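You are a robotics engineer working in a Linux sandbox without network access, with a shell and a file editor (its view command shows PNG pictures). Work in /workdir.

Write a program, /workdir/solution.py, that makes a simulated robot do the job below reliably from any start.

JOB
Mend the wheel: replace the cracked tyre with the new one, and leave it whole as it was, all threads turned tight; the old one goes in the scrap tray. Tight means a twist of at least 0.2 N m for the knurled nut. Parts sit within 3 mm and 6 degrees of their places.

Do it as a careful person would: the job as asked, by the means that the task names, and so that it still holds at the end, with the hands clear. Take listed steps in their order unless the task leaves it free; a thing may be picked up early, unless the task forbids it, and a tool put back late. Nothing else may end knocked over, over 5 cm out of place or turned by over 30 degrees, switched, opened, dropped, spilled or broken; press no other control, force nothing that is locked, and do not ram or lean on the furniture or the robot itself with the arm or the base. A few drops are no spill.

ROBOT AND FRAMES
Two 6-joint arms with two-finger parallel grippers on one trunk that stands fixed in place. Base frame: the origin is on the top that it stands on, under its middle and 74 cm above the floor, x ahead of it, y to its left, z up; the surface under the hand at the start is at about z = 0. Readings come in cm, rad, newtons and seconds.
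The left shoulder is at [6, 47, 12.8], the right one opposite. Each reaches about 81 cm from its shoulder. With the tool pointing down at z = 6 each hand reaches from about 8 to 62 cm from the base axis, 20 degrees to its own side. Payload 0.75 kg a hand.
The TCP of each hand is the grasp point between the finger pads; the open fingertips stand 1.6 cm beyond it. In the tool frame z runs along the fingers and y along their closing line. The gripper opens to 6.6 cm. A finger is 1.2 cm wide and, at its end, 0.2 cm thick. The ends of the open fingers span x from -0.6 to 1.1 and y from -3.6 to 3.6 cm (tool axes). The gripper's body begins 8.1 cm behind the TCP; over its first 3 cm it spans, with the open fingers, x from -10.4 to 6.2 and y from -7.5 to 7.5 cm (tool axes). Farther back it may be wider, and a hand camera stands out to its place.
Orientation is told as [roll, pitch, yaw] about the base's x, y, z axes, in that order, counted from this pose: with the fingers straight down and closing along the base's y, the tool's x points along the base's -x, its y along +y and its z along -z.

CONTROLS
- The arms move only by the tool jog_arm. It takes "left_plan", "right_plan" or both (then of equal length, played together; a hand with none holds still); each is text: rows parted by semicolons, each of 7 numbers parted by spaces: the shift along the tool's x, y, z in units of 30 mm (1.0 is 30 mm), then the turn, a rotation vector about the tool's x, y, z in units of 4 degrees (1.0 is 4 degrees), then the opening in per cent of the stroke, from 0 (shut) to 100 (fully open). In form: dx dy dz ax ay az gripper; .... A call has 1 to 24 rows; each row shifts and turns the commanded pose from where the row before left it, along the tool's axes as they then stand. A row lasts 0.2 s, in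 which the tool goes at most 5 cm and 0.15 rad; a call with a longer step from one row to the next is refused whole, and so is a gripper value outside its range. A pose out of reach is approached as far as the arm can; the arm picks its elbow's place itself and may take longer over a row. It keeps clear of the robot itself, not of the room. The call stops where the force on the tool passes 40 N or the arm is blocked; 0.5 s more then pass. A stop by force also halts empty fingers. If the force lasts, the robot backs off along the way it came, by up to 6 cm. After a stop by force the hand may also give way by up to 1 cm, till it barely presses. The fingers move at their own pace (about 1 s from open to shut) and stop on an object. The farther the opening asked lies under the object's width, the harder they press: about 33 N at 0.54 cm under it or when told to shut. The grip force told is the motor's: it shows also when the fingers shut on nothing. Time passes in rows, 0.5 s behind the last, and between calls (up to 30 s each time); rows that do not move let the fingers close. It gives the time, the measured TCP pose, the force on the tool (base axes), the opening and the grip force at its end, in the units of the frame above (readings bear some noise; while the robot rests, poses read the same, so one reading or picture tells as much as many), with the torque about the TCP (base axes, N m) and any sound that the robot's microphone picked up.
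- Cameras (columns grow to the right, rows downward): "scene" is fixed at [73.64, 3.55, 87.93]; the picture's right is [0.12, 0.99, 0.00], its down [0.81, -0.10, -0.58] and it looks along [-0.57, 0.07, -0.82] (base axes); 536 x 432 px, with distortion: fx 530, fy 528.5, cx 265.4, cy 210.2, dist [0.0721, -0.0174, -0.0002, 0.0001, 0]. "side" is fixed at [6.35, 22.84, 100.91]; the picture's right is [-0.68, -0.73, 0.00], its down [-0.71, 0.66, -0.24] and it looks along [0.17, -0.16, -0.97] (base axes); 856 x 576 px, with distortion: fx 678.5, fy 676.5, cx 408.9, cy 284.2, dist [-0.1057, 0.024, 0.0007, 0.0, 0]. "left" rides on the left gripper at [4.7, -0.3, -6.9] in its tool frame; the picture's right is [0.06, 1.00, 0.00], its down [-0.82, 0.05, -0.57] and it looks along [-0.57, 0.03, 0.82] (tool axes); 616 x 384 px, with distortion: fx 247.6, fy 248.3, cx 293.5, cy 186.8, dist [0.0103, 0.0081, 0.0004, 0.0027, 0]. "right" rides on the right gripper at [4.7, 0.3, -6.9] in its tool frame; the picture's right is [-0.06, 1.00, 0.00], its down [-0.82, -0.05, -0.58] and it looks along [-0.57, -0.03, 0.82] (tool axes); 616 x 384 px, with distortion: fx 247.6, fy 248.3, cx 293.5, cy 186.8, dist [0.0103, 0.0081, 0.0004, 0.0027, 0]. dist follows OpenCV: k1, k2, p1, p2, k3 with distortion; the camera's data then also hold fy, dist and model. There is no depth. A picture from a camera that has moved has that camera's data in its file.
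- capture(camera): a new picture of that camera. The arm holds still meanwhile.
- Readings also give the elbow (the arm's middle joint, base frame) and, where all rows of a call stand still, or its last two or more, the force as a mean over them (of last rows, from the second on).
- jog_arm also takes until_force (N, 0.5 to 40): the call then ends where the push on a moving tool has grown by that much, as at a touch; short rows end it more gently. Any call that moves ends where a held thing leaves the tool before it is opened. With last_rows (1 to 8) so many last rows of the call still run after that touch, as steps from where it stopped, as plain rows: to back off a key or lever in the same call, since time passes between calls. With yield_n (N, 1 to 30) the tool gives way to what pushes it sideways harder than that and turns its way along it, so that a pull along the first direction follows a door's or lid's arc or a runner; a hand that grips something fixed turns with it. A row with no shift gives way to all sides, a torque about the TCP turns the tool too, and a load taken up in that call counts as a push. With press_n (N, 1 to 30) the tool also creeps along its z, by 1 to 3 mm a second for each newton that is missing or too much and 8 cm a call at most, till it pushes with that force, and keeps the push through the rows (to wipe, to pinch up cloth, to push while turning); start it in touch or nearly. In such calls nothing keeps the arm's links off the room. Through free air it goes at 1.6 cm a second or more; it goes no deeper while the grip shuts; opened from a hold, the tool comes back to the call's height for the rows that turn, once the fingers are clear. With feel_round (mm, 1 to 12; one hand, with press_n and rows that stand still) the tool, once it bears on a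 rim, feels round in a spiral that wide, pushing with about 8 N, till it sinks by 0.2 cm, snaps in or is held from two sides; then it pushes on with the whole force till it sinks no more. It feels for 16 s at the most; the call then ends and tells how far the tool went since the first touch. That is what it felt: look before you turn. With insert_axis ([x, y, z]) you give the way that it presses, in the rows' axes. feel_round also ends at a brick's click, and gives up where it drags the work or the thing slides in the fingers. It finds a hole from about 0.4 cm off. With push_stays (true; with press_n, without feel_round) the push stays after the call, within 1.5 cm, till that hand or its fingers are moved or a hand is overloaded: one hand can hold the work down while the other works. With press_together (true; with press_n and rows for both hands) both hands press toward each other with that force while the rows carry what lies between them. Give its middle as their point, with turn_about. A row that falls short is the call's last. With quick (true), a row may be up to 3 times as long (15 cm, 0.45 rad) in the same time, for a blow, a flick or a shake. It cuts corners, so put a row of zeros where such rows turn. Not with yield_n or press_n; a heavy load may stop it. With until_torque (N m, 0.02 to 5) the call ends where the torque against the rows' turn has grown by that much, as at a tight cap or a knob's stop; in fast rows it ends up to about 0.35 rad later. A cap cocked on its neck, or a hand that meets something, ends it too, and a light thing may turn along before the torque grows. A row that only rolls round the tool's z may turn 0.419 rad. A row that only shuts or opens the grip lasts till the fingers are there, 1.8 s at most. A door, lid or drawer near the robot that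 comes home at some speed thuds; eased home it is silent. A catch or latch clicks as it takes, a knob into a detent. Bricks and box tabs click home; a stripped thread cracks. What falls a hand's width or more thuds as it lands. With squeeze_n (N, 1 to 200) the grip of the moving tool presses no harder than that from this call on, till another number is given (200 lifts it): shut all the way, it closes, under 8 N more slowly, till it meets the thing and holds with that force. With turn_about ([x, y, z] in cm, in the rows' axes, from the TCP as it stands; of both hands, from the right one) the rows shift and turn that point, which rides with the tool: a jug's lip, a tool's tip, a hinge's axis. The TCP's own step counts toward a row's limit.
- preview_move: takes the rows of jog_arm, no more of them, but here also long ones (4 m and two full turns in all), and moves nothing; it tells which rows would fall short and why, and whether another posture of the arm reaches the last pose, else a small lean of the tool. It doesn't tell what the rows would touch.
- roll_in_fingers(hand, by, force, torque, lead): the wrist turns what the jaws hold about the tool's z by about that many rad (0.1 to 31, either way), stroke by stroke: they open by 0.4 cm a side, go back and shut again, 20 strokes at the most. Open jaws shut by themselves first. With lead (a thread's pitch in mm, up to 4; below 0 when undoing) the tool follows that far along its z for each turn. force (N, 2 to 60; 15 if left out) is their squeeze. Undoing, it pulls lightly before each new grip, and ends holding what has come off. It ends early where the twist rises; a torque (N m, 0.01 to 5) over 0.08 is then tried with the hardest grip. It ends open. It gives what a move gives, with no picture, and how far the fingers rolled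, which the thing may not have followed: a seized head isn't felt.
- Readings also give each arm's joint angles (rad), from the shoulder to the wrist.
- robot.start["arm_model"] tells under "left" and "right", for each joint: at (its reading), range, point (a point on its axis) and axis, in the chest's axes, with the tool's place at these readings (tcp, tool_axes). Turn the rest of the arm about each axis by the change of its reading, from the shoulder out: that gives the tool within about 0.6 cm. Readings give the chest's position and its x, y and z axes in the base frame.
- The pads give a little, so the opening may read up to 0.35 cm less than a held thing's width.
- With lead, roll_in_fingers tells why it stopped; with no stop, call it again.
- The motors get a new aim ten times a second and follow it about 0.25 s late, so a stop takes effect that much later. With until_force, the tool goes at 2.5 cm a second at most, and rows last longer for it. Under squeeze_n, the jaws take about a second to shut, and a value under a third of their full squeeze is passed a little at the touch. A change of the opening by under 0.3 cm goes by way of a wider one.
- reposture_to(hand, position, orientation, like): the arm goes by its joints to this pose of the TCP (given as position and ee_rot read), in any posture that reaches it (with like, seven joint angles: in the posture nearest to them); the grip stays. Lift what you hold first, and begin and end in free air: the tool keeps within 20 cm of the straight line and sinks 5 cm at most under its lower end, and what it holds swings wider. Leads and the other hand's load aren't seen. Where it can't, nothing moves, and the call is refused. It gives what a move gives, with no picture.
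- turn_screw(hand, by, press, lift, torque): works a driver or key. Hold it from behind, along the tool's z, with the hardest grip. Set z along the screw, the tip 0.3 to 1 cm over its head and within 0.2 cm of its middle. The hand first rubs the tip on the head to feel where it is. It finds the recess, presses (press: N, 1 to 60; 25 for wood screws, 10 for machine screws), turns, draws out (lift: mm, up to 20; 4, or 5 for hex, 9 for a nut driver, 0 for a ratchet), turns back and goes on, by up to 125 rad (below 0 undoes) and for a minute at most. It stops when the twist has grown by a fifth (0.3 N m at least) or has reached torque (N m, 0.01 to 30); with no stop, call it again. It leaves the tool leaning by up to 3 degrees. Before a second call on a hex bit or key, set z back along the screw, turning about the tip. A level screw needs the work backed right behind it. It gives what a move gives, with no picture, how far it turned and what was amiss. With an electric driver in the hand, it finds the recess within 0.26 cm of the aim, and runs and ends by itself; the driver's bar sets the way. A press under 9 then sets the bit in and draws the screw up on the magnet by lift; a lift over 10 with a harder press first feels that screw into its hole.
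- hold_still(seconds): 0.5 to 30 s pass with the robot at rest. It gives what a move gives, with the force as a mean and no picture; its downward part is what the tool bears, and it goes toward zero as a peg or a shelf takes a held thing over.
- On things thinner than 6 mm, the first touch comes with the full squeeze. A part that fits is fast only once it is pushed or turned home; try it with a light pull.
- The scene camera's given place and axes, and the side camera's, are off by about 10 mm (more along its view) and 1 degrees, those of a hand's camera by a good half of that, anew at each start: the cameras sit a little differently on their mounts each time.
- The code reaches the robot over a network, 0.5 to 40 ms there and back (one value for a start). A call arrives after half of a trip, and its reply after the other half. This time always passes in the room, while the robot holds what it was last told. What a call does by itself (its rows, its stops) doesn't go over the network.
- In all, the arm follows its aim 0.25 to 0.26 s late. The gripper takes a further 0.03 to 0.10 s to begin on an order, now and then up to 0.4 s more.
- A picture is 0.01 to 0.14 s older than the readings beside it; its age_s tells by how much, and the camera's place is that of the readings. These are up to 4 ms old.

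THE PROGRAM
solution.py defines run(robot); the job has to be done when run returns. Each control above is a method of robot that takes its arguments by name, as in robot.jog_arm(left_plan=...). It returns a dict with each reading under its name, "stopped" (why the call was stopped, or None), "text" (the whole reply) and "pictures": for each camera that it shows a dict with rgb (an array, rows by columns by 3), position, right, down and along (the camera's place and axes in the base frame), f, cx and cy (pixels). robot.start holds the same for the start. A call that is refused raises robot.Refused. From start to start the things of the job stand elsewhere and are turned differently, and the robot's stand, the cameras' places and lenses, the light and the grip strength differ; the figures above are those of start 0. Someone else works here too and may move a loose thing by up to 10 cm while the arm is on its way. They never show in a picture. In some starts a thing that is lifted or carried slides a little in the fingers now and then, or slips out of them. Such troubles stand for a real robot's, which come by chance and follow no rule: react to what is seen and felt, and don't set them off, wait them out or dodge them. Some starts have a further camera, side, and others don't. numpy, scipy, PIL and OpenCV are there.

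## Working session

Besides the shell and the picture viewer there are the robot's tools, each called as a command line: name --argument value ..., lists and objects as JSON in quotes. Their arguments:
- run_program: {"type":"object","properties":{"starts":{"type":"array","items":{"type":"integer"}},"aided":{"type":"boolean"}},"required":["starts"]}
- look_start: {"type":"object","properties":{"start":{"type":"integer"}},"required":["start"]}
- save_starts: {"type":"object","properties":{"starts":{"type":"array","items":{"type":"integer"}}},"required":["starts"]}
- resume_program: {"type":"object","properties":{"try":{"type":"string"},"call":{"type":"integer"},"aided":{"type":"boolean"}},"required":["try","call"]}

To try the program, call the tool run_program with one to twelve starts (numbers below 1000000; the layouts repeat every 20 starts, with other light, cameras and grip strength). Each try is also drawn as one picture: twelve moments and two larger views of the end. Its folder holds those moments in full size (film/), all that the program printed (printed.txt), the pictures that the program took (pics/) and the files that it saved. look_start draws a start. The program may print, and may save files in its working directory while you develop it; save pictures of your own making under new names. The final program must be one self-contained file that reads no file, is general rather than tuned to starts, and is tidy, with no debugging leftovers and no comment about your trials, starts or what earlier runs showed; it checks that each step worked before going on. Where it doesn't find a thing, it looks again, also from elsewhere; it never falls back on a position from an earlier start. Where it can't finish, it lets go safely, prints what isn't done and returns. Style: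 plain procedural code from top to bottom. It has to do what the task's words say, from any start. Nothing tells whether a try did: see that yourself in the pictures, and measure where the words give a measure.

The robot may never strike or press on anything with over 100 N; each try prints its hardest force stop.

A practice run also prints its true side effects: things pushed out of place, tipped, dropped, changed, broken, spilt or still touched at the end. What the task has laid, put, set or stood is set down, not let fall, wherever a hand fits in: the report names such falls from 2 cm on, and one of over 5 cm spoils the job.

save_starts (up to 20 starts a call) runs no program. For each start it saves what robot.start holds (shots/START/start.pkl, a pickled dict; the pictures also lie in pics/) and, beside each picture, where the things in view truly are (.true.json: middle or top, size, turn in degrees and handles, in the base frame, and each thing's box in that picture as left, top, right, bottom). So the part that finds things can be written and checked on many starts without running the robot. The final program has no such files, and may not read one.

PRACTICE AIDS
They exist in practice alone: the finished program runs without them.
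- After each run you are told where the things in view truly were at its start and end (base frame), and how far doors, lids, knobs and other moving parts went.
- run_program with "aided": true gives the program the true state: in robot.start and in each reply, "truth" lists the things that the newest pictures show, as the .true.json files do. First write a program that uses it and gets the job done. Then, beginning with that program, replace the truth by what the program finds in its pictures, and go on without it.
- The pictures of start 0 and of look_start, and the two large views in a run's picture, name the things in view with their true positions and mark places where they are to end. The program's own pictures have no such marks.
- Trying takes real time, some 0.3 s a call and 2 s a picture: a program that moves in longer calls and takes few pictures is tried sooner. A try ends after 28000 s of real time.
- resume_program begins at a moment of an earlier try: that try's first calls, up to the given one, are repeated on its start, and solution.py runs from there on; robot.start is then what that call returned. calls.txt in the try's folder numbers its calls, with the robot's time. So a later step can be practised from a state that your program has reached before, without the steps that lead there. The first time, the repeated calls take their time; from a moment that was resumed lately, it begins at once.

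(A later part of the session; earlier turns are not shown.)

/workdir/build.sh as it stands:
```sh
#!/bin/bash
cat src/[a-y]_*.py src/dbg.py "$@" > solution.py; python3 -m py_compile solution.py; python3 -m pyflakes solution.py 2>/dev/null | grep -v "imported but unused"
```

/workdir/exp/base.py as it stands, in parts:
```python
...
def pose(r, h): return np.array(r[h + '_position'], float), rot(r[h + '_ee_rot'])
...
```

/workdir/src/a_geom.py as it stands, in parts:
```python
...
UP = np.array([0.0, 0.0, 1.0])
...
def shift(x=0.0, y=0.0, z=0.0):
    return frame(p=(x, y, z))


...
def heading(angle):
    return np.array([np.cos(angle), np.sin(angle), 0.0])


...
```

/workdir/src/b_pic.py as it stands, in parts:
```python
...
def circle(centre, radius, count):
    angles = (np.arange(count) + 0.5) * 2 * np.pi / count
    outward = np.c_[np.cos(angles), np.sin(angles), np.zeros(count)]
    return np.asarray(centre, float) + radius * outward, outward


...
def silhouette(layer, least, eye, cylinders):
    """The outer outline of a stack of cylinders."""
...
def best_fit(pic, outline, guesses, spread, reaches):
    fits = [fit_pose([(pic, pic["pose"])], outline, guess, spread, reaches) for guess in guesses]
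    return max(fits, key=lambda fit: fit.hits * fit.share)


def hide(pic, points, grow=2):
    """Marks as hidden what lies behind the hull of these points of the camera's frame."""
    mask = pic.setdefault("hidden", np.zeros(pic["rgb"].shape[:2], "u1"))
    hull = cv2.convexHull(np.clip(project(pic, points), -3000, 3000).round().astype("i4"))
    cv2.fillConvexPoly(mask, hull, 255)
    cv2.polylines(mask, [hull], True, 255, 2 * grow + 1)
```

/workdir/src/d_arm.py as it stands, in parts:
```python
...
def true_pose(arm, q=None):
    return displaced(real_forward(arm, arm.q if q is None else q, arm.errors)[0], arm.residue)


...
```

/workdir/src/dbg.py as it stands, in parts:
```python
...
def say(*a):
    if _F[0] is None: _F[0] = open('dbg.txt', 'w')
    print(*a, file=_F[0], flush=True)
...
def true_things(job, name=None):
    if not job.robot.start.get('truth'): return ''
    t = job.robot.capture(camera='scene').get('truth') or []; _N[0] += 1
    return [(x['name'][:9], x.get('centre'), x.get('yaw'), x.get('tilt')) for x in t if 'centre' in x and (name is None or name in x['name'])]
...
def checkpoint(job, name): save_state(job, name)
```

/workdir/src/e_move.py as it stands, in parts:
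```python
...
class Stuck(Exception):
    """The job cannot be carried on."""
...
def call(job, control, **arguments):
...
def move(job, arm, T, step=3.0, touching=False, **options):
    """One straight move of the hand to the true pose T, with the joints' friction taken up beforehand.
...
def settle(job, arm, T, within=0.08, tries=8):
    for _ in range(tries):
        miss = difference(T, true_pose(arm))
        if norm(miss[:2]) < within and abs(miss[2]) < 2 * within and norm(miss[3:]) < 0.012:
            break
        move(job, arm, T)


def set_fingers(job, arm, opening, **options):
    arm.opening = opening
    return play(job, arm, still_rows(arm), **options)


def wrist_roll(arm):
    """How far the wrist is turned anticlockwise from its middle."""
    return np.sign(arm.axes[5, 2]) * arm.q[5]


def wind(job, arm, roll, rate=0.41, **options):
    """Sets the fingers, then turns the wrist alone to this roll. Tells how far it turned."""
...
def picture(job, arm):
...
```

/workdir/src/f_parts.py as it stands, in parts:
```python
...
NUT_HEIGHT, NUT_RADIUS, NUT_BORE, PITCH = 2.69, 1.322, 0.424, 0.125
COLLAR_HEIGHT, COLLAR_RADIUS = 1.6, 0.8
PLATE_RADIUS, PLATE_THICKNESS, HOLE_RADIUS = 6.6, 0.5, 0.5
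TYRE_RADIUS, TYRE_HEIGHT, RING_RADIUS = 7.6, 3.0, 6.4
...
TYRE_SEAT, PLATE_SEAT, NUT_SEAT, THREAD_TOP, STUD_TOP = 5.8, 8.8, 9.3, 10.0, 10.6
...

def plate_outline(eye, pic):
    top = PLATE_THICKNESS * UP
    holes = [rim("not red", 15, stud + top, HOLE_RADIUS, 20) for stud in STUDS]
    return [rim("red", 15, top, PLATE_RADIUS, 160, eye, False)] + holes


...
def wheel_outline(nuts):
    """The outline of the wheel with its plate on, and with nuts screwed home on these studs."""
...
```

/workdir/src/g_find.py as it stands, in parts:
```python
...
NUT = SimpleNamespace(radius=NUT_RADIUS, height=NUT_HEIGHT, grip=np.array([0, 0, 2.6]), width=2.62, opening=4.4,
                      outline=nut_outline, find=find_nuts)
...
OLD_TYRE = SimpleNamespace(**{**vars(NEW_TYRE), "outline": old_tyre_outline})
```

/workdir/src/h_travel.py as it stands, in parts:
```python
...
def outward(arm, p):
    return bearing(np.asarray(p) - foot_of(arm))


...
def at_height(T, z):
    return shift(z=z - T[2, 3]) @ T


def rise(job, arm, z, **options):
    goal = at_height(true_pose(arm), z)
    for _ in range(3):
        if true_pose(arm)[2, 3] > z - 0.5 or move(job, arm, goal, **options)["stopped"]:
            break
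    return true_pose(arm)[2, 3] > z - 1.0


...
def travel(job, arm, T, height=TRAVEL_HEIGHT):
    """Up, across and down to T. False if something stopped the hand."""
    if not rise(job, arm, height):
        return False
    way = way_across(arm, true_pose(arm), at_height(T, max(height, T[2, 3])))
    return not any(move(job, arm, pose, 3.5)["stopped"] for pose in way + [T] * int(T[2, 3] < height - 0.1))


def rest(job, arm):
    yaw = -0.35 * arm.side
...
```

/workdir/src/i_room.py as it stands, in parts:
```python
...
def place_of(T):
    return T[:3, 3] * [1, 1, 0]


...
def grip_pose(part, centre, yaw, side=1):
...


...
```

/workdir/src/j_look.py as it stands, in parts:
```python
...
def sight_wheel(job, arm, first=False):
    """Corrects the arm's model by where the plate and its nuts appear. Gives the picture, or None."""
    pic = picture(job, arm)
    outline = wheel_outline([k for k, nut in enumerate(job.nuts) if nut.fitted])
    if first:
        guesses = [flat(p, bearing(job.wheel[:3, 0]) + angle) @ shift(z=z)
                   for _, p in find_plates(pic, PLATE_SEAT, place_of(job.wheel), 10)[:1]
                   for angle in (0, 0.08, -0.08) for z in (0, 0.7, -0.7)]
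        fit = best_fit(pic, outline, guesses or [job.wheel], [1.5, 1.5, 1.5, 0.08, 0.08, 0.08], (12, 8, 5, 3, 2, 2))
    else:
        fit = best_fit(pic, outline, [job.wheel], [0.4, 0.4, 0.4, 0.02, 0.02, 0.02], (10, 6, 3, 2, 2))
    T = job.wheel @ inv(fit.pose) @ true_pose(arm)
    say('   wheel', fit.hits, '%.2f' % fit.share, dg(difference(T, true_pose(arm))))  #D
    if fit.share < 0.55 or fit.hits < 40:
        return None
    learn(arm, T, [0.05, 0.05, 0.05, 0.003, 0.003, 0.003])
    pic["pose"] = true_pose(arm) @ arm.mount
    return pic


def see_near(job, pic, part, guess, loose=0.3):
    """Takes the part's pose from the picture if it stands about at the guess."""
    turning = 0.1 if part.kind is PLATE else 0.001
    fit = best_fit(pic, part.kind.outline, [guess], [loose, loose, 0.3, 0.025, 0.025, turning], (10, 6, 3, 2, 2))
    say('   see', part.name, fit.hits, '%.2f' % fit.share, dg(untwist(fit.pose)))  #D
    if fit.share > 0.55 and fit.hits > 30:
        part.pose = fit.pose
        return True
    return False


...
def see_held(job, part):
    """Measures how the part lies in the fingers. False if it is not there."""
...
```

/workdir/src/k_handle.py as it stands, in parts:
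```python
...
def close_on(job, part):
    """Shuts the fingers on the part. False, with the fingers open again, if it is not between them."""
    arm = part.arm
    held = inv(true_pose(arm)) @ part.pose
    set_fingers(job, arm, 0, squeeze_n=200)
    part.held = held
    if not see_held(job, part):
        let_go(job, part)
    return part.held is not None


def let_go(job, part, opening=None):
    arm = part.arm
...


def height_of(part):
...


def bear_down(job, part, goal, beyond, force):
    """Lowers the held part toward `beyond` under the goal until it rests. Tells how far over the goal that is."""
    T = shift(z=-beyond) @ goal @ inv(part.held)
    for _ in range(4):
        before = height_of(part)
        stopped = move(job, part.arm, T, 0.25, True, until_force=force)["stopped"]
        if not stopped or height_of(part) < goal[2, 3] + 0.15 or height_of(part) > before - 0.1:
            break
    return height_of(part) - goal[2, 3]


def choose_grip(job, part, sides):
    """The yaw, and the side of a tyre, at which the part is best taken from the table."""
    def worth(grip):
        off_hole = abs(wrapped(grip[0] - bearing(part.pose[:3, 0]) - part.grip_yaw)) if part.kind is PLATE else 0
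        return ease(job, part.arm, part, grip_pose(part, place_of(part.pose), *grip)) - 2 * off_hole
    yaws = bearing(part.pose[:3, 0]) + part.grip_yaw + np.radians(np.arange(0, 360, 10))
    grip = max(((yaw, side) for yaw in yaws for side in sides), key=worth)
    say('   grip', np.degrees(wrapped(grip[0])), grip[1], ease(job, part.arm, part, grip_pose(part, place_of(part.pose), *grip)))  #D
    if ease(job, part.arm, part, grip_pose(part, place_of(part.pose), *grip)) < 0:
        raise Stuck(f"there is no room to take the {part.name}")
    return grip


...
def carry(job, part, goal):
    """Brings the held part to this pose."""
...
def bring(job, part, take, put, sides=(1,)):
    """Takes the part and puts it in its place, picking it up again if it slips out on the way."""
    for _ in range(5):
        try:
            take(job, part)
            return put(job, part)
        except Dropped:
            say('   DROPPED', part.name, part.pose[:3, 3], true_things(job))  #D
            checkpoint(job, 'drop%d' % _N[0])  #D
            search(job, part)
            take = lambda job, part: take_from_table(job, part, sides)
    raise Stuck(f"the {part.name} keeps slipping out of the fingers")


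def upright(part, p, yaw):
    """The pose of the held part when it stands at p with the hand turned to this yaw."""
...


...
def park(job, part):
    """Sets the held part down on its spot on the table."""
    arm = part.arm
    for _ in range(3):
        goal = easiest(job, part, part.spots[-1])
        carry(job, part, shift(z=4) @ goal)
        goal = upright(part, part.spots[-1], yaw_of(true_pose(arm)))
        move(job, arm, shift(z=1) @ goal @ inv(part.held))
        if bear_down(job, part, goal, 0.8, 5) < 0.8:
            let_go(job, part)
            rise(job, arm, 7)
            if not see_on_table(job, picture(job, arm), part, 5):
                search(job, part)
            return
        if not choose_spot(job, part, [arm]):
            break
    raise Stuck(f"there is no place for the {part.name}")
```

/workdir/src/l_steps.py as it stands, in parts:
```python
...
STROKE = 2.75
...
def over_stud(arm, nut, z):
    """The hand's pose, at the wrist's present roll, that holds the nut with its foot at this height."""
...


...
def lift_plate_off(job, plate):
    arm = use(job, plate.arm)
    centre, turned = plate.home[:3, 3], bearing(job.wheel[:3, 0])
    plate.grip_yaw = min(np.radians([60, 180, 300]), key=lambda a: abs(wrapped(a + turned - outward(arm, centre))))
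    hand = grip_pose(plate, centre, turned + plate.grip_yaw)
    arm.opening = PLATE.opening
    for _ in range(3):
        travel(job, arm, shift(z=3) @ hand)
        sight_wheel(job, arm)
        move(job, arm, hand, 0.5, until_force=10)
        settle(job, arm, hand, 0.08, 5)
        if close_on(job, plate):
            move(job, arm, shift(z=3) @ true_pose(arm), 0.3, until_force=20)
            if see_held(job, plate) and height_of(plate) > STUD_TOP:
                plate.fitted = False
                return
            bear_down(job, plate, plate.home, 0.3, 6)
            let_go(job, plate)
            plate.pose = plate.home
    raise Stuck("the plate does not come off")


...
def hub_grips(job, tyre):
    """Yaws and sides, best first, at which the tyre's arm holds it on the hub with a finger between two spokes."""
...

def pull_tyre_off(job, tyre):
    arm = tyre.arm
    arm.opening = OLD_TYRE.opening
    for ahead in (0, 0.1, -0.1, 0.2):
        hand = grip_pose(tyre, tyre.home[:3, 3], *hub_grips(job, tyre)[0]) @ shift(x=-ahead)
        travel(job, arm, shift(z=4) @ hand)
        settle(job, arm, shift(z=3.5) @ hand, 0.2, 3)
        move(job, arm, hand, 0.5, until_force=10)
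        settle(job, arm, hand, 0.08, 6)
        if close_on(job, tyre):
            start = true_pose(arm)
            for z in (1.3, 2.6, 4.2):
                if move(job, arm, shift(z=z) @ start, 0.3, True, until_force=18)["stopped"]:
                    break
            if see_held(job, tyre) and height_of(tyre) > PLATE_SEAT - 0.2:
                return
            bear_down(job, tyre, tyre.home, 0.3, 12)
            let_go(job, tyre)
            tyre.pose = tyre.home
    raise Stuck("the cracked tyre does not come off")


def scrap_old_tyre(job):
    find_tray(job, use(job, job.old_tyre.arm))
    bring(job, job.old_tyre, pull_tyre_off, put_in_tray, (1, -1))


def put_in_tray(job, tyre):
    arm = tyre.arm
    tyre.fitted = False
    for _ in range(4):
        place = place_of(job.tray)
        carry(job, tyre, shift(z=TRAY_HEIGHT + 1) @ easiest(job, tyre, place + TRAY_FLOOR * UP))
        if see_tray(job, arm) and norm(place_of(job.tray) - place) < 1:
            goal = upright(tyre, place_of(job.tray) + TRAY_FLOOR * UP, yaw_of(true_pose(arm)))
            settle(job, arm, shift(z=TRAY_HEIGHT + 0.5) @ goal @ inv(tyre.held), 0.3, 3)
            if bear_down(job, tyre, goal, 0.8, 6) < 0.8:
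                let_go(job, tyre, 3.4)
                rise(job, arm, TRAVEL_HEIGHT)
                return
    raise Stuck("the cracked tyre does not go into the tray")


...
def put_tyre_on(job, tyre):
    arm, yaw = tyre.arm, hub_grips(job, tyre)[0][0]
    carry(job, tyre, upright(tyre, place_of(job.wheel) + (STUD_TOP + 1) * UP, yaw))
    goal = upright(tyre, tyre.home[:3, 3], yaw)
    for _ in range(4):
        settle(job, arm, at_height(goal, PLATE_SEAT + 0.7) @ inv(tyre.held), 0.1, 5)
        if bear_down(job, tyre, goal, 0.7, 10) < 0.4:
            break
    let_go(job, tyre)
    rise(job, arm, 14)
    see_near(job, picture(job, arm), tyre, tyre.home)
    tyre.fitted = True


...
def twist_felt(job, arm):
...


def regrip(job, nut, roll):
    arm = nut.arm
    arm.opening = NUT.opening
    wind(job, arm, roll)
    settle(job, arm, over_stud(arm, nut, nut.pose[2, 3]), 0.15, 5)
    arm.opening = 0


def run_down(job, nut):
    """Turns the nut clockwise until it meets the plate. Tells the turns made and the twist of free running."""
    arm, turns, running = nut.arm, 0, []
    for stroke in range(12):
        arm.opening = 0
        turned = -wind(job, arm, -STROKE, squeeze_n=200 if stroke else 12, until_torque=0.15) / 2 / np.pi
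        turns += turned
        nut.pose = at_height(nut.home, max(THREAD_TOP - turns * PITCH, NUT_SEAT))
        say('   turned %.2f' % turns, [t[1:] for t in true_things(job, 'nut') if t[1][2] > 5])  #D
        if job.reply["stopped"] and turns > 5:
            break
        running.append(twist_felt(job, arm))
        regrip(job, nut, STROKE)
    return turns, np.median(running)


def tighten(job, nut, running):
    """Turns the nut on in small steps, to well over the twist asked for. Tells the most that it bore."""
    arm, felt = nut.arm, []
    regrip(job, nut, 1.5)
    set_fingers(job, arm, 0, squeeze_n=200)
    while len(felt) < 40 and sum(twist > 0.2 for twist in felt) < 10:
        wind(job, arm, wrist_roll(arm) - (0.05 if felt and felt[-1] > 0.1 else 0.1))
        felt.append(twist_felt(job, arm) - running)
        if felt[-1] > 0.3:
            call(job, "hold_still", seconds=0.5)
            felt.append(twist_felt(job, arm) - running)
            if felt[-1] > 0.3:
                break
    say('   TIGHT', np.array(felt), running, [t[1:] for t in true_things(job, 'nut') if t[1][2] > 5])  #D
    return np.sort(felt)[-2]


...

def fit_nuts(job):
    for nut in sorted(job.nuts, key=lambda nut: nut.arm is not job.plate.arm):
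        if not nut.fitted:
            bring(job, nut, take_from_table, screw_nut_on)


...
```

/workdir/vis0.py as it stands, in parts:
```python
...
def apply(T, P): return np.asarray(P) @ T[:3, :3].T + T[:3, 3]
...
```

```bash
cd /workdir && python3 - <<'E'
p='src/f_parts.py'; s=open(p).read()
s=s.replace('''def plate_outline(eye, pic):''','''def stud_outline(eye, pic):
    return [silhouette("not red", 10, eye, [(STUD_RADIUS, 0.3, 1.22), (0.32, 1.22, STUD_TOP - NUT_SEAT)])]


def plate_outline(eye, pic):''')
s=s.replace("PLATE_RADIUS, PLATE_THICKNESS, HOLE_RADIUS = 6.6, 0.5, 0.5","PLATE_RADIUS, PLATE_THICKNESS, HOLE_RADIUS, STUD_RADIUS = 6.6, 0.5, 0.5, 0.4")
open(p,'w').write(s)

p='src/j_look.py'; s=open(p).read()
s=s.replace('''    pic = picture(job, arm)
    outline = wheel_outline(''','''    pic = picture(job, arm)
    for nut in job.nuts:
        if nut.held is not None:
            body = np.vstack([circle(z * UP, r, 16)[0] for z, r in ((0, COLLAR_RADIUS), (1.6, 1.35), (2.7, 1.35))])
            hide(pic, apply(inv(arm.mount) @ nut.held, body))
    outline = wheel_outline(''')
s=s.replace('''def see_near(job''','''def see_stud(job, nut):
    """Where the stud stands that the held nut is to go on."""
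    pic = sight_wheel(job, nut.arm)
    if pic is not None:
        fit = best_fit(pic, stud_outline, [nut.home], [0.2, 0.2, 0.01, 0.001, 0.001, 0.001], (5, 3, 2, 2))
        say('   stud', fit.hits, '%.2f' % fit.share, place_of(fit.pose) - place_of(nut.home))  #D
        if fit.share > 0.6 and fit.hits > 15 and norm(place_of(fit.pose) - place_of(nut.home)) < 0.3:
            return place_of(fit.pose)
    return place_of(nut.home)


def see_near(job''')
open(p,'w').write(s)

p='src/k_handle.py'; s=open(p).read()
a=s.index('def bear_down('); b=s.index('def choose_grip(')
s=s[:a]+'''def keep_hold(job, part):
    if not see_held(job, part):
        let_go(job, part)
        raise Dropped


def bear_down(job, part, goal, beyond):
    """Lowers the held part toward `beyond` under the goal. Tells how far over the goal it comes to rest."""
    arm, T = part.arm, shift(z=-beyond) @ goal @ inv(part.held)
    for _ in range(3):
        stopped = move(job, arm, T, 0.25, True, until_force=15)["stopped"]
        over = height_of(part) - goal[2, 3]
        if not stopped:
            move(job, arm, shift(z=-0.1) @ true_pose(arm), touching=True)
        if not stopped or over < 0.15:
            break
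    return over


def slip_on(job, part, goal, clear, beyond):
    """Lowers the held part from the height `clear` into its place; if it lands on an edge, again a little aside."""
    for attempt in range(14):
        aim = shift(*0.06 * np.sqrt(max(attempt - 1, 0)) * heading(2.4 * attempt)) @ goal
        settle(job, part.arm, at_height(aim, clear) @ inv(part.held), 0.06, 4)
        over = bear_down(job, part, aim, beyond)
        say('   OVER %.2f' % over, part.name, attempt)  #D
        if over < 0.33:
            return let_go(job, part)
        keep_hold(job, part)
    raise Stuck(f"the {part.name} does not go on")


'''+s[b:]
s=s.replace('''        if not see_held(job, part):
            let_go(job, part)
            raise Dropped
        if arrived:''','''        keep_hold(job, part)
        if arrived:''')
s=s.replace("if bear_down(job, part, goal, 0.8, 5) < 0.8:","if bear_down(job, part, goal, 0.5) < 0.6:")
open(p,'w').write(s)

p='src/l_steps.py'; s=open(p).read()
s=s.replace("bear_down(job, plate, plate.home, 0.3, 6)","bear_down(job, plate, plate.home, 0.3)")
s=s.replace("if bear_down(job, tyre, goal, 0.8, 6) < 0.8:","if bear_down(job, tyre, goal, 0.6) < 0.8:")
a=s.index('def pull_tyre_off('); b=s.index('def scrap_old_tyre(')
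s=s[:a]+'''def draw_off(job, tyre):
    """Lifts the held tyre off the hub, giving way to the side whenever it begins to bind."""
    arm = tyre.arm
    goal, sag = true_pose(arm), 0.15 * heading(outward(arm, tyre.home[:3, 3]))
    sideways = np.cross(UP, place_of(tyre.home) - place_of(goal)) / tyre.kind.grip[1]
    for _ in range(12):
        move(job, arm, shift(*sag) @ at_height(goal, true_pose(arm)[2, 3] + 1.0), 0.3, until_force=15)
        sag = np.zeros(3)
        if abs(twist_felt(job, arm)) > 0.1:
            say('   NOTE binds', twist_felt(job, arm))  #D
            goal = shift(*0.08 * np.sign(twist_felt(job, arm)) * sideways) @ goal
            move(job, arm, at_height(goal, true_pose(arm)[2, 3] - 0.1))
        elif height_of(tyre) > PLATE_SEAT + 0.2:
            break
    keep_hold(job, tyre)
    return height_of(tyre) > PLATE_SEAT - 0.2


def pull_tyre_off(job, tyre):
    arm = tyre.arm
    arm.opening = OLD_TYRE.opening
    for ahead in (0, 0.1, -0.1, 0.2, 0, 0.1):
        hand = grip_pose(tyre, tyre.home[:3, 3], *hub_grips(job, tyre)[0]) @ shift(x=-ahead)
        travel(job, arm, shift(z=4) @ hand)
        settle(job, arm, shift(z=3.5) @ hand, 0.2, 3)
        move(job, arm, hand, 0.5, until_force=10)
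        settle(job, arm, hand, 0.08, 6)
        if close_on(job, tyre):
            if draw_off(job, tyre):
                return
            say('   NOTE jam')  #D
            move(job, arm, hand, 0.3, until_force=15)
            let_go(job, tyre)
            tyre.pose = tyre.home
    raise Stuck("the cracked tyre does not come off")


'''+s[b:]
a=s.index('    goal = upright(tyre, tyre.home[:3, 3], yaw)'); b=s.index('    rise(job, arm, 14)\n    see_near(job, picture(job, arm), tyre')
s=s[:a]+'''    slip_on(job, tyre, upright(tyre, tyre.home[:3, 3], yaw), PLATE_SEAT + 0.7, 0.6)
'''+s[b:]
a=s.index('''    for _ in range(5):
        settle(job, arm, at_height(goal, STUD_TOP + 0.5) @ inv(plate.held)'''); b=s.index('    rise(job, arm, 14)\n    see_near(job, picture(job, arm), plate')
s=s[:a]+'''    slip_on(job, plate, goal, STUD_TOP + 0.5, 0.3)
'''+s[b:]
a=s.index('def regrip('); b=s.index('def fit_nuts(')
s=s[:a]+'''def regrip(job, nut, roll):
    arm = nut.arm
    arm.opening = NUT.opening
    wind(job, arm, roll)
    settle(job, arm, over_stud(arm, nut, nut.pose[2, 3]), 0.15, 5)
    arm.opening = 0


def run_down(job, nut):
    """Turns the nut clockwise until it meets the plate. Tells the twist of free running."""
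    arm, turns, running = nut.arm, 0, []
    for stroke in range(12):
        regrip(job, nut, STROKE)
        if stroke < 2:
            set_fingers(job, arm, 0, squeeze_n=15)
            move(job, arm, shift(z=-0.25) @ true_pose(arm), touching=True)
        turns -= wind(job, arm, -STROKE, squeeze_n=15 if stroke < 2 else 200, until_torque=0.15) / 2 / np.pi
        nut.pose = at_height(nut.pose, max(THREAD_TOP - turns * PITCH, NUT_SEAT))
        say('   turned %.2f' % turns, [t[1:] for t in true_things(job, 'nut') if t[1][2] > 5])  #D
        if job.reply["stopped"] and turns > 5:
            break
        running.append(twist_felt(job, arm))
    return np.median(running)


def tighten(job, nut, running):
    """Turns the nut on in small steps, to well over the twist asked for. Tells the most that it bore."""
    arm, felt = nut.arm, []
    regrip(job, nut, 1.5)
    set_fingers(job, arm, 0, squeeze_n=200)
    while len(felt) < 40 and sum(twist > 0.2 for twist in felt) < 12:
        wind(job, arm, wrist_roll(arm) - (0.06 if felt and felt[-1] > 0.1 else 0.1))
        first = twist_felt(job, arm)
        if first - running > 0.25:
            call(job, "hold_still", seconds=0.5)
        felt.append((first + twist_felt(job, arm)) / 2 - running)
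        if felt[-1] > 0.38:
            break
    say('   TIGHT', np.array(felt), running, [t[1:] for t in true_things(job, 'nut') if t[1][2] > 5])  #D
    return max(felt)


def screw_nut_on(job, nut):
    arm, yaw = nut.arm, outward(nut.arm, nut.home[:3, 3])
    carry(job, nut, upright(nut, place_of(nut.home) + (STUD_TOP + 3.2) * UP, yaw))
    checkpoint(job, 'nut_over%d' % sum(n.fitted for n in job.nuts))  #D
    slip_on(job, nut, upright(nut, see_stud(job, nut) + THREAD_TOP * UP, yaw), STUD_TOP + 0.5, 0.2)
    nut.pose = at_height(nut.home, THREAD_TOP)
    running = run_down(job, nut)
    for _ in range(3):
        if tighten(job, nut, running) > 0.28:
            break
    set_fingers(job, arm, NUT.opening)
    arm.aim = arm.q
    nut.fitted = True
    rise(job, arm, 15)
    see_near(job, picture(job, arm), nut, nut.home)


'''+s[b:]
open(p,'w').write(s)
E
./build.sh
```

```text
(no output)
```

run_program --starts '[9,10,11,12,13,14,15,16,17,18,19,20]' --aided true

```text
start 9: the program ran to its end; ended at 556 s after 373 calls; force stops 0; side effects: wh nut2 is still touched; picture: runs/028_start9/film.png
truly, at the start (base frame, cm): new tyre middle [28.9, -23.2, 1.5], turned 142.0 degrees; clamp plate middle [26.5, 0.5, 9.9], turned -90.0 degrees; knurled nut middle [30.5, 0.5, 10.7], turned -90.0 degrees; knurled nut middle [24.5, 4.0, 10.7], turned -90.0 degrees; knurled nut middle [24.5, -3.0, 10.7], turned -90.0 degrees; cracked tyre middle [26.5, 0.5, 7.3], turned -90.0 degrees; scrap top [29.0, 28.5, 0.4], turned -90.0 degrees; scrap tray middle [29.0, 28.5, 1.5], turned -90.0 degrees; leaflet middle [55.6, 3.1, 13.3], turned -100.0 degrees
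truly, at the end (base frame, cm): new tyre middle [26.6, 0.5, 7.3], turned 162.0 degrees; clamp plate middle [26.4, 0.6, 9.9], turned -90.0 degrees; knurled nut middle [45.2, 42.8, 1.4], turned 163.0 degrees; knurled nut middle [37.1, 45.8, 1.4], turned 159.0 degrees; knurled nut middle [24.9, -1.9, 11.9], turned 52.0 degrees; cracked tyre middle [29.0, 28.6, 1.9], turned -47.0 degrees; scrap top [29.0, 28.5, 0.4], turned -90.0 degrees; scrap tray middle [29.0, 28.5, 1.5], turned -90.0 degrees; leaflet middle [55.6, 3.1, 13.3], turned -100.0 degrees
Stopped: the nut does not go on. Not done: fit and tighten the nuts, clear the hands.

start 10: the program ran to its end; ended at 781 s after 488 calls; force stops 0; side effects: none; picture: runs/028_start10/film.png
truly, at the start (base frame, cm): new tyre middle [18.0, -26.2, 1.5], turned -57.0 degrees; clamp plate middle [21.5, -4.5, 9.9], turned -90.0 degrees; knurled nut middle [25.5, -4.5, 10.7], turned -90.0 degrees; knurled nut middle [19.5, -1.0, 10.7], turned -90.0 degrees; knurled nut middle [19.5, -8.0, 10.7], turned -90.0 degrees; cracked tyre middle [21.5, -4.5, 7.3], turned -90.0 degrees; scrap top [24.0, 23.5, 0.4], turned -90.0 degrees; leaflet middle [49.3, -9.3, 13.3], turned -89.0 degrees; scrap tray middle [24.0, 23.5, 1.5], turned -90.0 degrees
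truly, at the end (base frame, cm): new tyre middle [21.4, -4.3, 7.3], turned -76.0 degrees; clamp plate middle [21.5, -4.6, 9.9], turned -90.0 degrees; knurled nut middle [25.5, -4.5, 10.7], turned 57.0 degrees; knurled nut middle [19.5, -1.0, 10.7], turned 78.0 degrees; knurled nut middle [19.5, -8.0, 10.7], turned 71.0 degrees; cracked tyre middle [23.8, 23.5, 1.9], turned -108.0 degrees; scrap top [24.0, 23.5, 0.4], turned -90.0 degrees; scrap tray middle [24.0, 23.5, 1.5], turned -90.0 degrees; leaflet middle [49.3, -9.3, 13.3], turned -89.0 degrees
The wheel is mended.

start 11: the program ran to its end; ended at 776 s after 491 calls; force stops 0; side effects: none; picture: runs/028_start11/film.png
truly, at the start (base frame, cm): new tyre middle [14.1, -28.4, 1.5], turned -77.0 degrees; clamp plate middle [16.5, -4.5, 9.9], turned -90.0 degrees; knurled nut middle [20.5, -4.5, 10.7], turned -90.0 degrees; knurled nut middle [14.5, -1.0, 10.7], turned -90.0 degrees; knurled nut middle [14.5, -8.0, 10.7], turned -90.0 degrees; cracked tyre middle [16.5, -4.5, 7.3], turned -90.0 degrees; scrap top [19.0, 23.5, 0.4], turned -90.0 degrees; leaflet middle [42.3, 0.4, 13.3], turned -95.0 degrees; scrap tray middle [19.0, 23.5, 1.5], turned -90.0 degrees
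truly, at the end (base frame, cm): new tyre middle [16.4, -4.6, 7.3], turned -106.0 degrees; clamp plate middle [16.4, -4.4, 9.9], turned -90.0 degrees; knurled nut middle [20.5, -4.5, 10.7], turned 68.0 degrees; knurled nut middle [14.5, -1.0, 10.7], turned 63.0 degrees; knurled nut middle [14.5, -8.0, 10.7], turned 19.0 degrees; cracked tyre middle [18.9, 23.4, 1.9], turned -106.0 degrees; scrap top [19.0, 23.5, 0.4], turned -90.0 degrees; scrap tray middle [19.0, 23.5, 1.5], turned -90.0 degrees; leaflet middle [42.3, 0.4, 13.3], turned -95.0 degrees
The wheel is mended.

start 12: the program ran to its end; ended at 750 s after 456 calls; force stops 0; side effects: none; picture: runs/028_start12/film.png
truly, at the start (base frame, cm): new tyre middle [15.1, -24.8, 1.5], turned 131.0 degrees; clamp plate middle [26.5, -4.5, 9.9], turned -90.0 degrees; knurled nut middle [30.5, -4.5, 10.7], turned -90.0 degrees; knurled nut middle [24.5, -1.0, 10.7], turned -90.0 degrees; knurled nut middle [24.5, -8.0, 10.7], turned -90.0 degrees; cracked tyre middle [26.5, -4.5, 7.3], turned -90.0 degrees; scrap top [29.0, 23.5, 0.4], turned -90.0 degrees; scrap tray middle [29.0, 23.5, 1.5], turned -90.0 degrees; leaflet middle [52.1, -0.6, 13.3], turned -96.0 degrees
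truly, at the end (base frame, cm): new tyre middle [26.6, -4.5, 7.3], turned 152.0 degrees; clamp plate middle [26.5, -4.5, 9.9], turned -90.0 degrees; knurled nut middle [30.5, -4.5, 10.7], turned 60.0 degrees; knurled nut middle [24.5, -1.0, 10.7], turned 64.0 degrees; knurled nut middle [24.5, -8.0, 10.7], turned 83.0 degrees; cracked tyre middle [29.2, 23.5, 1.9], turned -106.0 degrees; scrap top [29.1, 23.4, 0.4], turned -90.0 degrees; scrap tray middle [29.1, 23.4, 1.5], turned -90.0 degrees; leaflet middle [52.1, -0.6, 13.3], turned -96.0 degrees
The wheel is mended.

start 13: the program ran to its end; ended at 739 s after 465 calls; force stops 0; side effects: none; picture: runs/028_start13/film.png
truly, at the start (base frame, cm): new tyre middle [22.1, -28.6, 1.5], turned 105.0 degrees; clamp plate middle [31.5, 5.5, 9.9], turned -90.0 degrees; knurled nut middle [35.5, 5.5, 10.7], turned -90.0 degrees; knurled nut middle [29.5, 9.0, 10.7], turned -90.0 degrees; knurled nut middle [29.5, 2.0, 10.7], turned -90.0 degrees; cracked tyre middle [31.5, 5.5, 7.3], turned -90.0 degrees; scrap top [34.0, 33.5, 0.4], turned -90.0 degrees; scrap tray middle [34.0, 33.5, 1.5], turned -90.0 degrees; leaflet middle [61.3, -1.7, 13.3], turned -95.0 degrees
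truly, at the end (base frame, cm): new tyre middle [31.4, 5.4, 7.3], turned 85.0 degrees; clamp plate middle [31.6, 5.5, 9.9], turned -90.0 degrees; knurled nut middle [35.5, 5.5, 10.7], turned 66.0 degrees; knurled nut middle [29.5, 9.0, 10.7], turned 69.0 degrees; knurled nut middle [29.5, 2.0, 10.7], turned 40.0 degrees; cracked tyre middle [34.1, 33.4, 1.9], turned -108.0 degrees; scrap top [34.1, 33.5, 0.4], turned -90.0 degrees; scrap tray middle [34.1, 33.5, 1.5], turned -90.0 degrees
The wheel is mended.

start 14: the program ran to its end; ended at 738 s after 447 calls; force stops 0; side effects: none; picture: runs/028_start14/film.png
truly, at the start (base frame, cm): new tyre middle [27.5, -32.4, 1.5], turned 41.0 degrees; clamp plate middle [31.5, -4.5, 9.9], turned -90.0 degrees; knurled nut middle [35.5, -4.5, 10.7], turned -90.0 degrees; knurled nut middle [29.5, -1.0, 10.7], turned -90.0 degrees; knurled nut middle [29.5, -8.0, 10.7], turned -90.0 degrees; cracked tyre middle [31.5, -4.5, 7.3], turned -90.0 degrees; scrap top [34.0, 23.5, 0.4], turned -90.0 degrees; scrap tray middle [34.0, 23.5, 1.5], turned -90.0 degrees; leaflet middle [58.3, -13.6, 13.3], turned -101.0 degrees
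truly, at the end (base frame, cm): new tyre middle [31.5, -4.4, 7.3], turned 53.0 degrees; clamp plate middle [31.6, -4.6, 9.9], turned -90.0 degrees; knurled nut middle [35.5, -4.5, 10.7], turned 44.0 degrees; knurled nut middle [29.5, -1.0, 10.7], turned 60.0 degrees; knurled nut middle [29.5, -8.0, 10.7], turned 134.0 degrees; cracked tyre middle [34.0, 23.4, 1.9], turned -109.0 degrees; scrap top [34.0, 23.5, 0.4], turned -90.0 degrees; scrap tray middle [34.0, 23.5, 1.5], turned -90.0 degrees; leaflet middle [58.3, -13.6, 13.3], turned -101.0 degrees
The wheel is mended.

start 15: the program ran to its end; ended at 831 s after 513 calls; force stops 0; side effects: none; picture: runs/028_start15/film.png
truly, at the start (base frame, cm): new tyre middle [14.8, -31.1, 1.5], turned -162.0 degrees; clamp plate middle [21.5, -4.5, 9.9], turned -90.0 degrees; knurled nut middle [25.5, -4.5, 10.7], turned -90.0 degrees; knurled nut middle [19.5, -1.0, 10.7], turned -90.0 degrees; knurled nut middle [19.5, -8.0, 10.7], turned -90.0 degrees; cracked tyre middle [21.5, -4.5, 7.3], turned -90.0 degrees; scrap top [24.0, 23.5, 0.4], turned -90.0 degrees; leaflet middle [45.0, -11.6, 13.3], turned -85.0 degrees; scrap tray middle [24.0, 23.5, 1.5], turned -90.0 degrees
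truly, at the end (base frame, cm): new tyre middle [21.4, -4.6, 7.3], turned -28.0 degrees; clamp plate middle [21.4, -4.6, 9.9], turned -90.0 degrees; knurled nut middle [25.5, -4.5, 10.7], turned 42.0 degrees; knurled nut middle [19.5, -1.0, 10.7], turned 54.0 degrees; knurled nut middle [19.5, -8.0, 10.7], turned 68.0 degrees; cracked tyre middle [24.2, 23.6, 1.9], turned -107.0 degrees; scrap top [23.9, 23.6, 0.4], turned -90.0 degrees; scrap tray middle [23.9, 23.6, 1.5], turned -90.0 degrees; leaflet middle [45.0, -11.6, 13.3], turned -85.0 degrees
The wheel is mended.

start 16: the program ran to its end; ended at 173 s after 93 calls; force stops 0; side effects: none; picture: runs/028_start16/film.png
truly, at the start (base frame, cm): new tyre middle [10.8, -16.6, 1.5], turned 90.0 degrees; clamp plate middle [21.5, 0.5, 9.9], turned -90.0 degrees; knurled nut middle [25.5, 0.5, 10.7], turned -90.0 degrees; knurled nut middle [19.5, 4.0, 10.7], turned -90.0 degrees; knurled nut middle [19.5, -3.0, 10.7], turned -90.0 degrees; cracked tyre middle [21.5, 0.5, 7.3], turned -90.0 degrees; scrap top [24.0, 28.5, 0.4], turned -90.0 degrees; leaflet middle [48.8, -8.5, 13.3], turned -102.0 degrees; scrap tray middle [24.0, 28.5, 1.5], turned -90.0 degrees
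truly, at the end (base frame, cm): new tyre middle [10.8, -16.6, 1.5], turned 90.0 degrees; clamp plate middle [21.5, 0.5, 9.9], turned -90.0 degrees; knurled nut middle [25.5, 0.5, 10.7], turned -90.0 degrees; knurled nut middle [19.5, 4.0, 10.7], turned -90.0 degrees; knurled nut middle [24.9, -46.5, 1.2], turned 111.0 degrees; cracked tyre middle [21.5, 0.5, 7.3], turned -90.0 degrees; scrap top [24.0, 28.5, 0.4], turned -90.0 degrees; scrap tray middle [24.0, 28.5, 1.5], turned -90.0 degrees; leaflet middle [48.8, -8.5, 13.3], turned -102.0 degrees
Stopped: the nut is nowhere to be seen. Not done: take the nuts off, take the plate off, scrap the cracked tyre, fit the new tyre, fit the plate, fit and tighten the nuts, clear the hands.

start 17: the program ran to its end; ended at 811 s after 528 calls; force stops 0; side effects: none; picture: runs/028_start17/film.png
truly, at the start (base frame, cm): new tyre middle [26.7, -24.8, 1.5], turned -143.0 degrees; clamp plate middle [26.5, 5.5, 9.9], turned -90.0 degrees; knurled nut middle [30.5, 5.5, 10.7], turned -90.0 degrees; knurled nut middle [24.5, 9.0, 10.7], turned -90.0 degrees; knurled nut middle [24.5, 2.0, 10.7], turned -90.0 degrees; cracked tyre middle [26.5, 5.5, 7.3], turned -90.0 degrees; scrap top [29.0, 33.5, 0.4], turned -90.0 degrees; scrap tray middle [29.0, 33.5, 1.5], turned -90.0 degrees; leaflet middle [54.4, -7.1, 13.3], turned -103.0 degrees
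truly, at the end (base frame, cm): new tyre middle [26.5, 5.6, 7.3], turned -132.0 degrees; clamp plate middle [26.4, 5.4, 9.9], turned -91.0 degrees; knurled nut middle [30.5, 5.5, 10.7], turned 39.0 degrees; knurled nut middle [24.5, 9.0, 10.7], turned 67.0 degrees; knurled nut middle [24.5, 2.0, 10.7], turned 60.0 degrees; cracked tyre middle [28.9, 33.6, 1.9], turned 45.0 degrees; scrap top [29.0, 33.5, 0.4], turned -90.0 degrees; scrap tray middle [29.0, 33.5, 1.5], turned -90.0 degrees; leaflet middle [54.4, -7.1, 13.3], turned -103.0 degrees
The wheel is mended.

start 18: the program ran to its end; ended at 771 s after 490 calls; force stops 0; side effects: none; picture: runs/028_start18/film.png
truly, at the start (base frame, cm): new tyre middle [23.1, -27.5, 1.5], turned -74.0 degrees; clamp plate middle [31.5, 0.5, 9.9], turned -90.0 degrees; knurled nut middle [35.5, 0.5, 10.7], turned -90.0 degrees; knurled nut middle [29.5, 4.0, 10.7], turned -90.0 degrees; knurled nut middle [29.5, -3.0, 10.7], turned -90.0 degrees; cracked tyre middle [31.5, 0.5, 7.3], turned -90.0 degrees; scrap top [34.0, 28.5, 0.4], turned -90.0 degrees; scrap tray middle [34.0, 28.5, 1.5], turned -90.0 degrees; leaflet middle [60.7, -7.6, 13.3], turned -99.0 degrees
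truly, at the end (base frame, cm): new tyre middle [31.5, 0.4, 7.3], turned -86.0 degrees; clamp plate middle [31.6, 0.6, 9.9], turned -90.0 degrees; knurled nut middle [35.5, 0.5, 10.7], turned 64.0 degrees; knurled nut middle [29.5, 4.0, 10.7], turned 81.0 degrees; knurled nut middle [29.5, -3.0, 10.7], turned 49.0 degrees; cracked tyre middle [34.1, 28.5, 1.9], turned -46.0 degrees; scrap top [34.0, 28.5, 0.4], turned -90.0 degrees; scrap tray middle [34.0, 28.5, 1.5], turned -90.0 degrees; leaflet middle [60.7, -7.6, 13.3], turned -99.0 degrees
The wheel is mended.

start 19: the program ran to its end; ended at 747 s after 464 calls; force stops 0; side effects: none; picture: runs/028_start19/film.png
truly, at the start (base frame, cm): new tyre middle [31.6, -29.5, 1.5], turned -57.0 degrees; clamp plate middle [31.5, 0.5, 9.9], turned -90.0 degrees; knurled nut middle [35.5, 0.5, 10.7], turned -90.0 degrees; knurled nut middle [29.5, 4.0, 10.7], turned -90.0 degrees; knurled nut middle [29.5, -3.0, 10.7], turned -90.0 degrees; cracked tyre middle [31.5, 0.5, 7.3], turned -90.0 degrees; scrap top [34.0, 28.5, 0.4], turned -90.0 degrees; scrap tray middle [34.0, 28.5, 1.5], turned -90.0 degrees; leaflet middle [59.8, 8.9, 13.3], turned -76.0 degrees
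truly, at the end (base frame, cm): new tyre middle [31.6, 0.4, 7.3], turned -50.0 degrees; clamp plate middle [31.6, 0.5, 9.9], turned -90.0 degrees; knurled nut middle [35.5, 0.5, 10.7], turned 64.0 degrees; knurled nut middle [29.5, 4.0, 10.7], turned 80.0 degrees; knurled nut middle [29.5, -3.0, 10.7], turned 80.0 degrees; cracked tyre middle [34.0, 28.6, 1.9], turned -44.0 degrees; scrap top [34.1, 28.5, 0.4], turned -90.0 degrees; scrap tray middle [34.1, 28.5, 1.5], turned -90.0 degrees; leaflet middle [59.8, 8.9, 13.3], turned -76.0 degrees
The wheel is mended.

start 20: the program ran to its end; ended at 374 s after 221 calls; force stops 0; side effects: wh worn is still touched; picture: runs/028_start20/film.png
truly, at the start (base frame, cm): new tyre middle [27.8, -15.2, 1.5], turned -81.0 degrees; clamp plate middle [31.5, 5.5, 9.9], turned -90.0 degrees; knurled nut middle [35.5, 5.5, 10.7], turned -90.0 degrees; knurled nut middle [29.5, 9.0, 10.7], turned -90.0 degrees; knurled nut middle [29.5, 2.0, 10.7], turned -90.0 degrees; cracked tyre middle [31.5, 5.5, 7.3], turned -90.0 degrees; scrap top [34.0, 33.5, 0.4], turned -90.0 degrees; scrap tray middle [34.0, 33.5, 1.5], turned -90.0 degrees; leaflet middle [56.7, 11.2, 13.3], turned -90.0 degrees
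truly, at the end (base frame, cm): new tyre middle [27.8, -15.2, 1.5], turned -81.0 degrees; clamp plate middle [47.7, 51.9, 1.1], turned -16.0 degrees; knurled nut middle [36.9, 48.9, 1.4], turned 145.0 degrees; knurled nut middle [17.0, -4.0, 1.4], turned 91.0 degrees; knurled nut middle [41.5, -25.9, 1.4], turned 53.0 degrees; cracked tyre middle [34.4, 33.4, 6.4], turned -92.0 degrees; scrap top [34.0, 33.5, 0.4], turned -90.0 degrees; scrap tray middle [34.0, 33.5, 1.5], turned -90.0 degrees; leaflet middle [56.7, 11.2, 13.3], turned -90.0 degrees; induction plate middle [26.5, -80.0, 14.3], turned -90.0 degrees
Stopped: the cracked tyre does not go into the tray. Not done: scrap the cracked tyre, fit the new tyre, fit the plate, fit and tighten the nuts, clear the hands.
```

```bash
cd /workdir && cat > ev.sh <<'E'
#!/bin/bash
# events of a run
for d in runs/$1_*; do echo "== ${d#runs/} $(grep OVER $d/dbg.txt | awk '{printf "%s%s ", substr($3,1,1), $2}')"; grep -E "DROPPED|SEARCH|STUCK|Traceback|Error|thud|a crack|cracks|blocked|passed|NOTE" $d/dbg.txt | sed -E "s/the commanded pose.*//; s/\[\('.*//" | cut -c1-${2:-200}; done
E
cat > sh.sh <<'E'
#!/bin/bash
sed -E "s/ t=[0-9.]+ (jog_|hold)//; s/\{'until_force': ([0-9]+)\}/uf\1/; s/stopped in row ([0-9]+) \([a-z]+ hand\): (.{28}).*/STOP\1 \2/; s/ T \[[^]]*, ([-0-9.]+)\]/ Tz \1/; s/  +/ /g; s/\[ /[/g; s/ \]/]/g" | grep -v picture | cut -c1-${1:-150}
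E
chmod +x sh.sh; ./ev.sh 028; echo; awk '/STATE nut_over0/,0' runs/028_start9/dbg.txt | grep -E "stud|wheel|held|OVER" | ./sh.sh | head -16; echo; tail -n 32 runs/028_start16/dbg.txt | ./sh.sh 260 | head -16; echo;  tail -n 22 runs/028_start20/dbg.txt | grep -E "tray" | ./sh.sh
```

```text
== 028_start10 n-0.14 p-0.01 n0.06 n0.72 n0.23 n0.19 
== 028_start11 n-0.25 p0.00 n0.16 n0.10 n0.05 
   DROPPED new tyre [ 12.19 -29.09  13.82] 
   SEARCH new tyre 
   DROPPED new tyre [ 16.59 -29.2   13.72] 
   SEARCH new tyre 
== 028_start12 n-0.08 p0.04 n0.15 n0.26 n0.04 
== 028_start13 n-0.07 p0.25 n0.13 n0.11 n0.07 
== 028_start14 n0.09 p0.09 n0.10 n0.11 n0.11 
   NOTE binds 0.11
== 028_start15 n0.23 p-0.00 n0.20 n0.23 n0.62 n0.10 
   SEARCH plate 
== 028_start16 
   DROPPED nut [ 34.02 -44.97   4.07] 
   SEARCH nut 
STUCK the nut is nowhere to be seen 
== 028_start17 n-0.19 p0.09 n0.61 n0.69 n0.69 n0.71 n0.15 n0.61 n0.52 n0.61 n0.17 n-0.03 
   SEARCH nut 
== 028_start18 n-0.03 p-0.02 n0.11 n0.48 n0.56 n0.57 n0.01 n0.08 
== 028_start19 n0.07 p0.04 n0.07 n0.16 n0.04 
== 028_start20 
STUCK the cracked tyre does not go into the tray 
== 028_start9 n0.06 p0.12 n0.72 n0.79 n0.66 n0.62 n0.62 n0.58 n0.55 n0.58 n0.63 n0.60 n0.55 n0.59 n0.64 n0.52 
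STUCK the nut does not go on 

 wheel 61 1.00 [0.07 -0.1 -0.01 0.19 -0.13 0.]
 stud 6 0.15 [-0.06 -0.01 0.]
 OVER 0.72 nut 0
 held nut 51 0.75 [0.03 -0.01 -0.02 0.24 0.2 -0.] tilt 1.4
 OVER 0.79 nut 1
 held nut 62 0.87 [0.2 -0.01 -0.02 0.16 6.09 0.03] tilt 7.5
 OVER 0.66 nut 2
 held nut 62 0.79 [0.2 0.03 -0.05 -0.8 6.06 0.16] tilt 13.6
 OVER 0.62 nut 3
 held nut 64 0.81 [0.18 0.01 -0.05 -0.49 5.95 0.08] tilt 19.5
 OVER 0.62 nut 4
 held nut 70 0.86 [0.06 -0.03 -0.01 0.65 2.32 -0.26] tilt 21.8
 OVER 0.58 nut 5
 held nut 72 0.87 [0.08 0.01 -0.03 -0.27 2.58 0.1] tilt 24.4
 OVER 0.55 nut 6
 held nut 47 0.76 [0.17 -0.02 -0.09 0.61 5.97 -0.32] tilt 30.4

#80 r [31.82 -48.53 20.] yaw 31.4 lean [0.2 0.1] F [2.9 -0.5 1.3] Tz 0.04 gap 6.59 0.2 
#81 r [31.12 -42.05 19.89] yaw -17.9 lean [-0.1 -0.6] F [-3. -0.4 -0.6] Tz -0.01 gap 6.59 0.1 
#82 r [30.23 -35.82 20.01] yaw -67.9 lean [0.2 -0.1] F [-2.5 -1.9 -0.9] Tz 0.0 gap 6.59 0.1 
 see nut 35 0.35 [25.31 -46.24 0.01 -0.16 -0.09 -69.61]
 see nut 7 0.16 [38.36 -27.62 0.03 -0.09 -0.04 -69.61]
 see nut 3 0.03 [35.85 -61.26 -0.03 -0.03 -0. -69.61]
 see nut 7 0.10 [39.5 -27.9 -0.01 -0.1 -0.15 -69.61]
 see nut 8 0.10 [40.93 -28.1 0.04 -0. 0.04 -69.61]
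 see nut 22 0.20 [50.77 -30.08 -0.05 -0.18 -0.16 -69.61]
#84 r [34.45 -40.36 20.08] yaw 2.1 lean [0.1 0.1] F [-2.2 -0.8 -1.6] Tz 0.02 gap 6.59 0.0 
#85 r [38.51 -45.25 19.98] yaw 75.5 lean [-0.1 0.2] F [-3.5 -0.4 -2.1] Tz -0.01 gap 6.59 0.0 
#86 r [42.77 -49.89 20.01] yaw 149.6 lean [-0.1 0.1] F [-3.8 -0.2 -1.3] Tz -0.01 gap 6.59 0.0 
 see nut 35 0.32 [26.68 -47.35 0.04 -0.15 -0.04 -69.61]
 see nut 10 0.29 [37.58 -29.39 -0. 0.09 -0.05 -69.61]
 see nut 4 0.03 [17.85 -45.05 -0.02 -0.03 0.01 -69.61]
 see nut 4 0.05 [38.94 -62.78 -0.02 -0.04 -0.08 -69.61]

 tray 20 1.00 [35.6 34.47 -0. 0. 0. 0.53] [422.95 0.05]
 tray 20 1.00 [35.6 34.43 -0. 0. 0. 0.56] [929.58 0.05]
 tray 19 1.00 [35.6 34.44 -0. 0. 0. 0.66] [97.73 0.08]
STUCK the cracked tyre does not go into the tray [('new tyre', [27.8, -15.2, 1.5], -81.0, 0), ('clamp pla', [47.7, 51.9, 1.1], -16.0, 0), ('knurled n'
```

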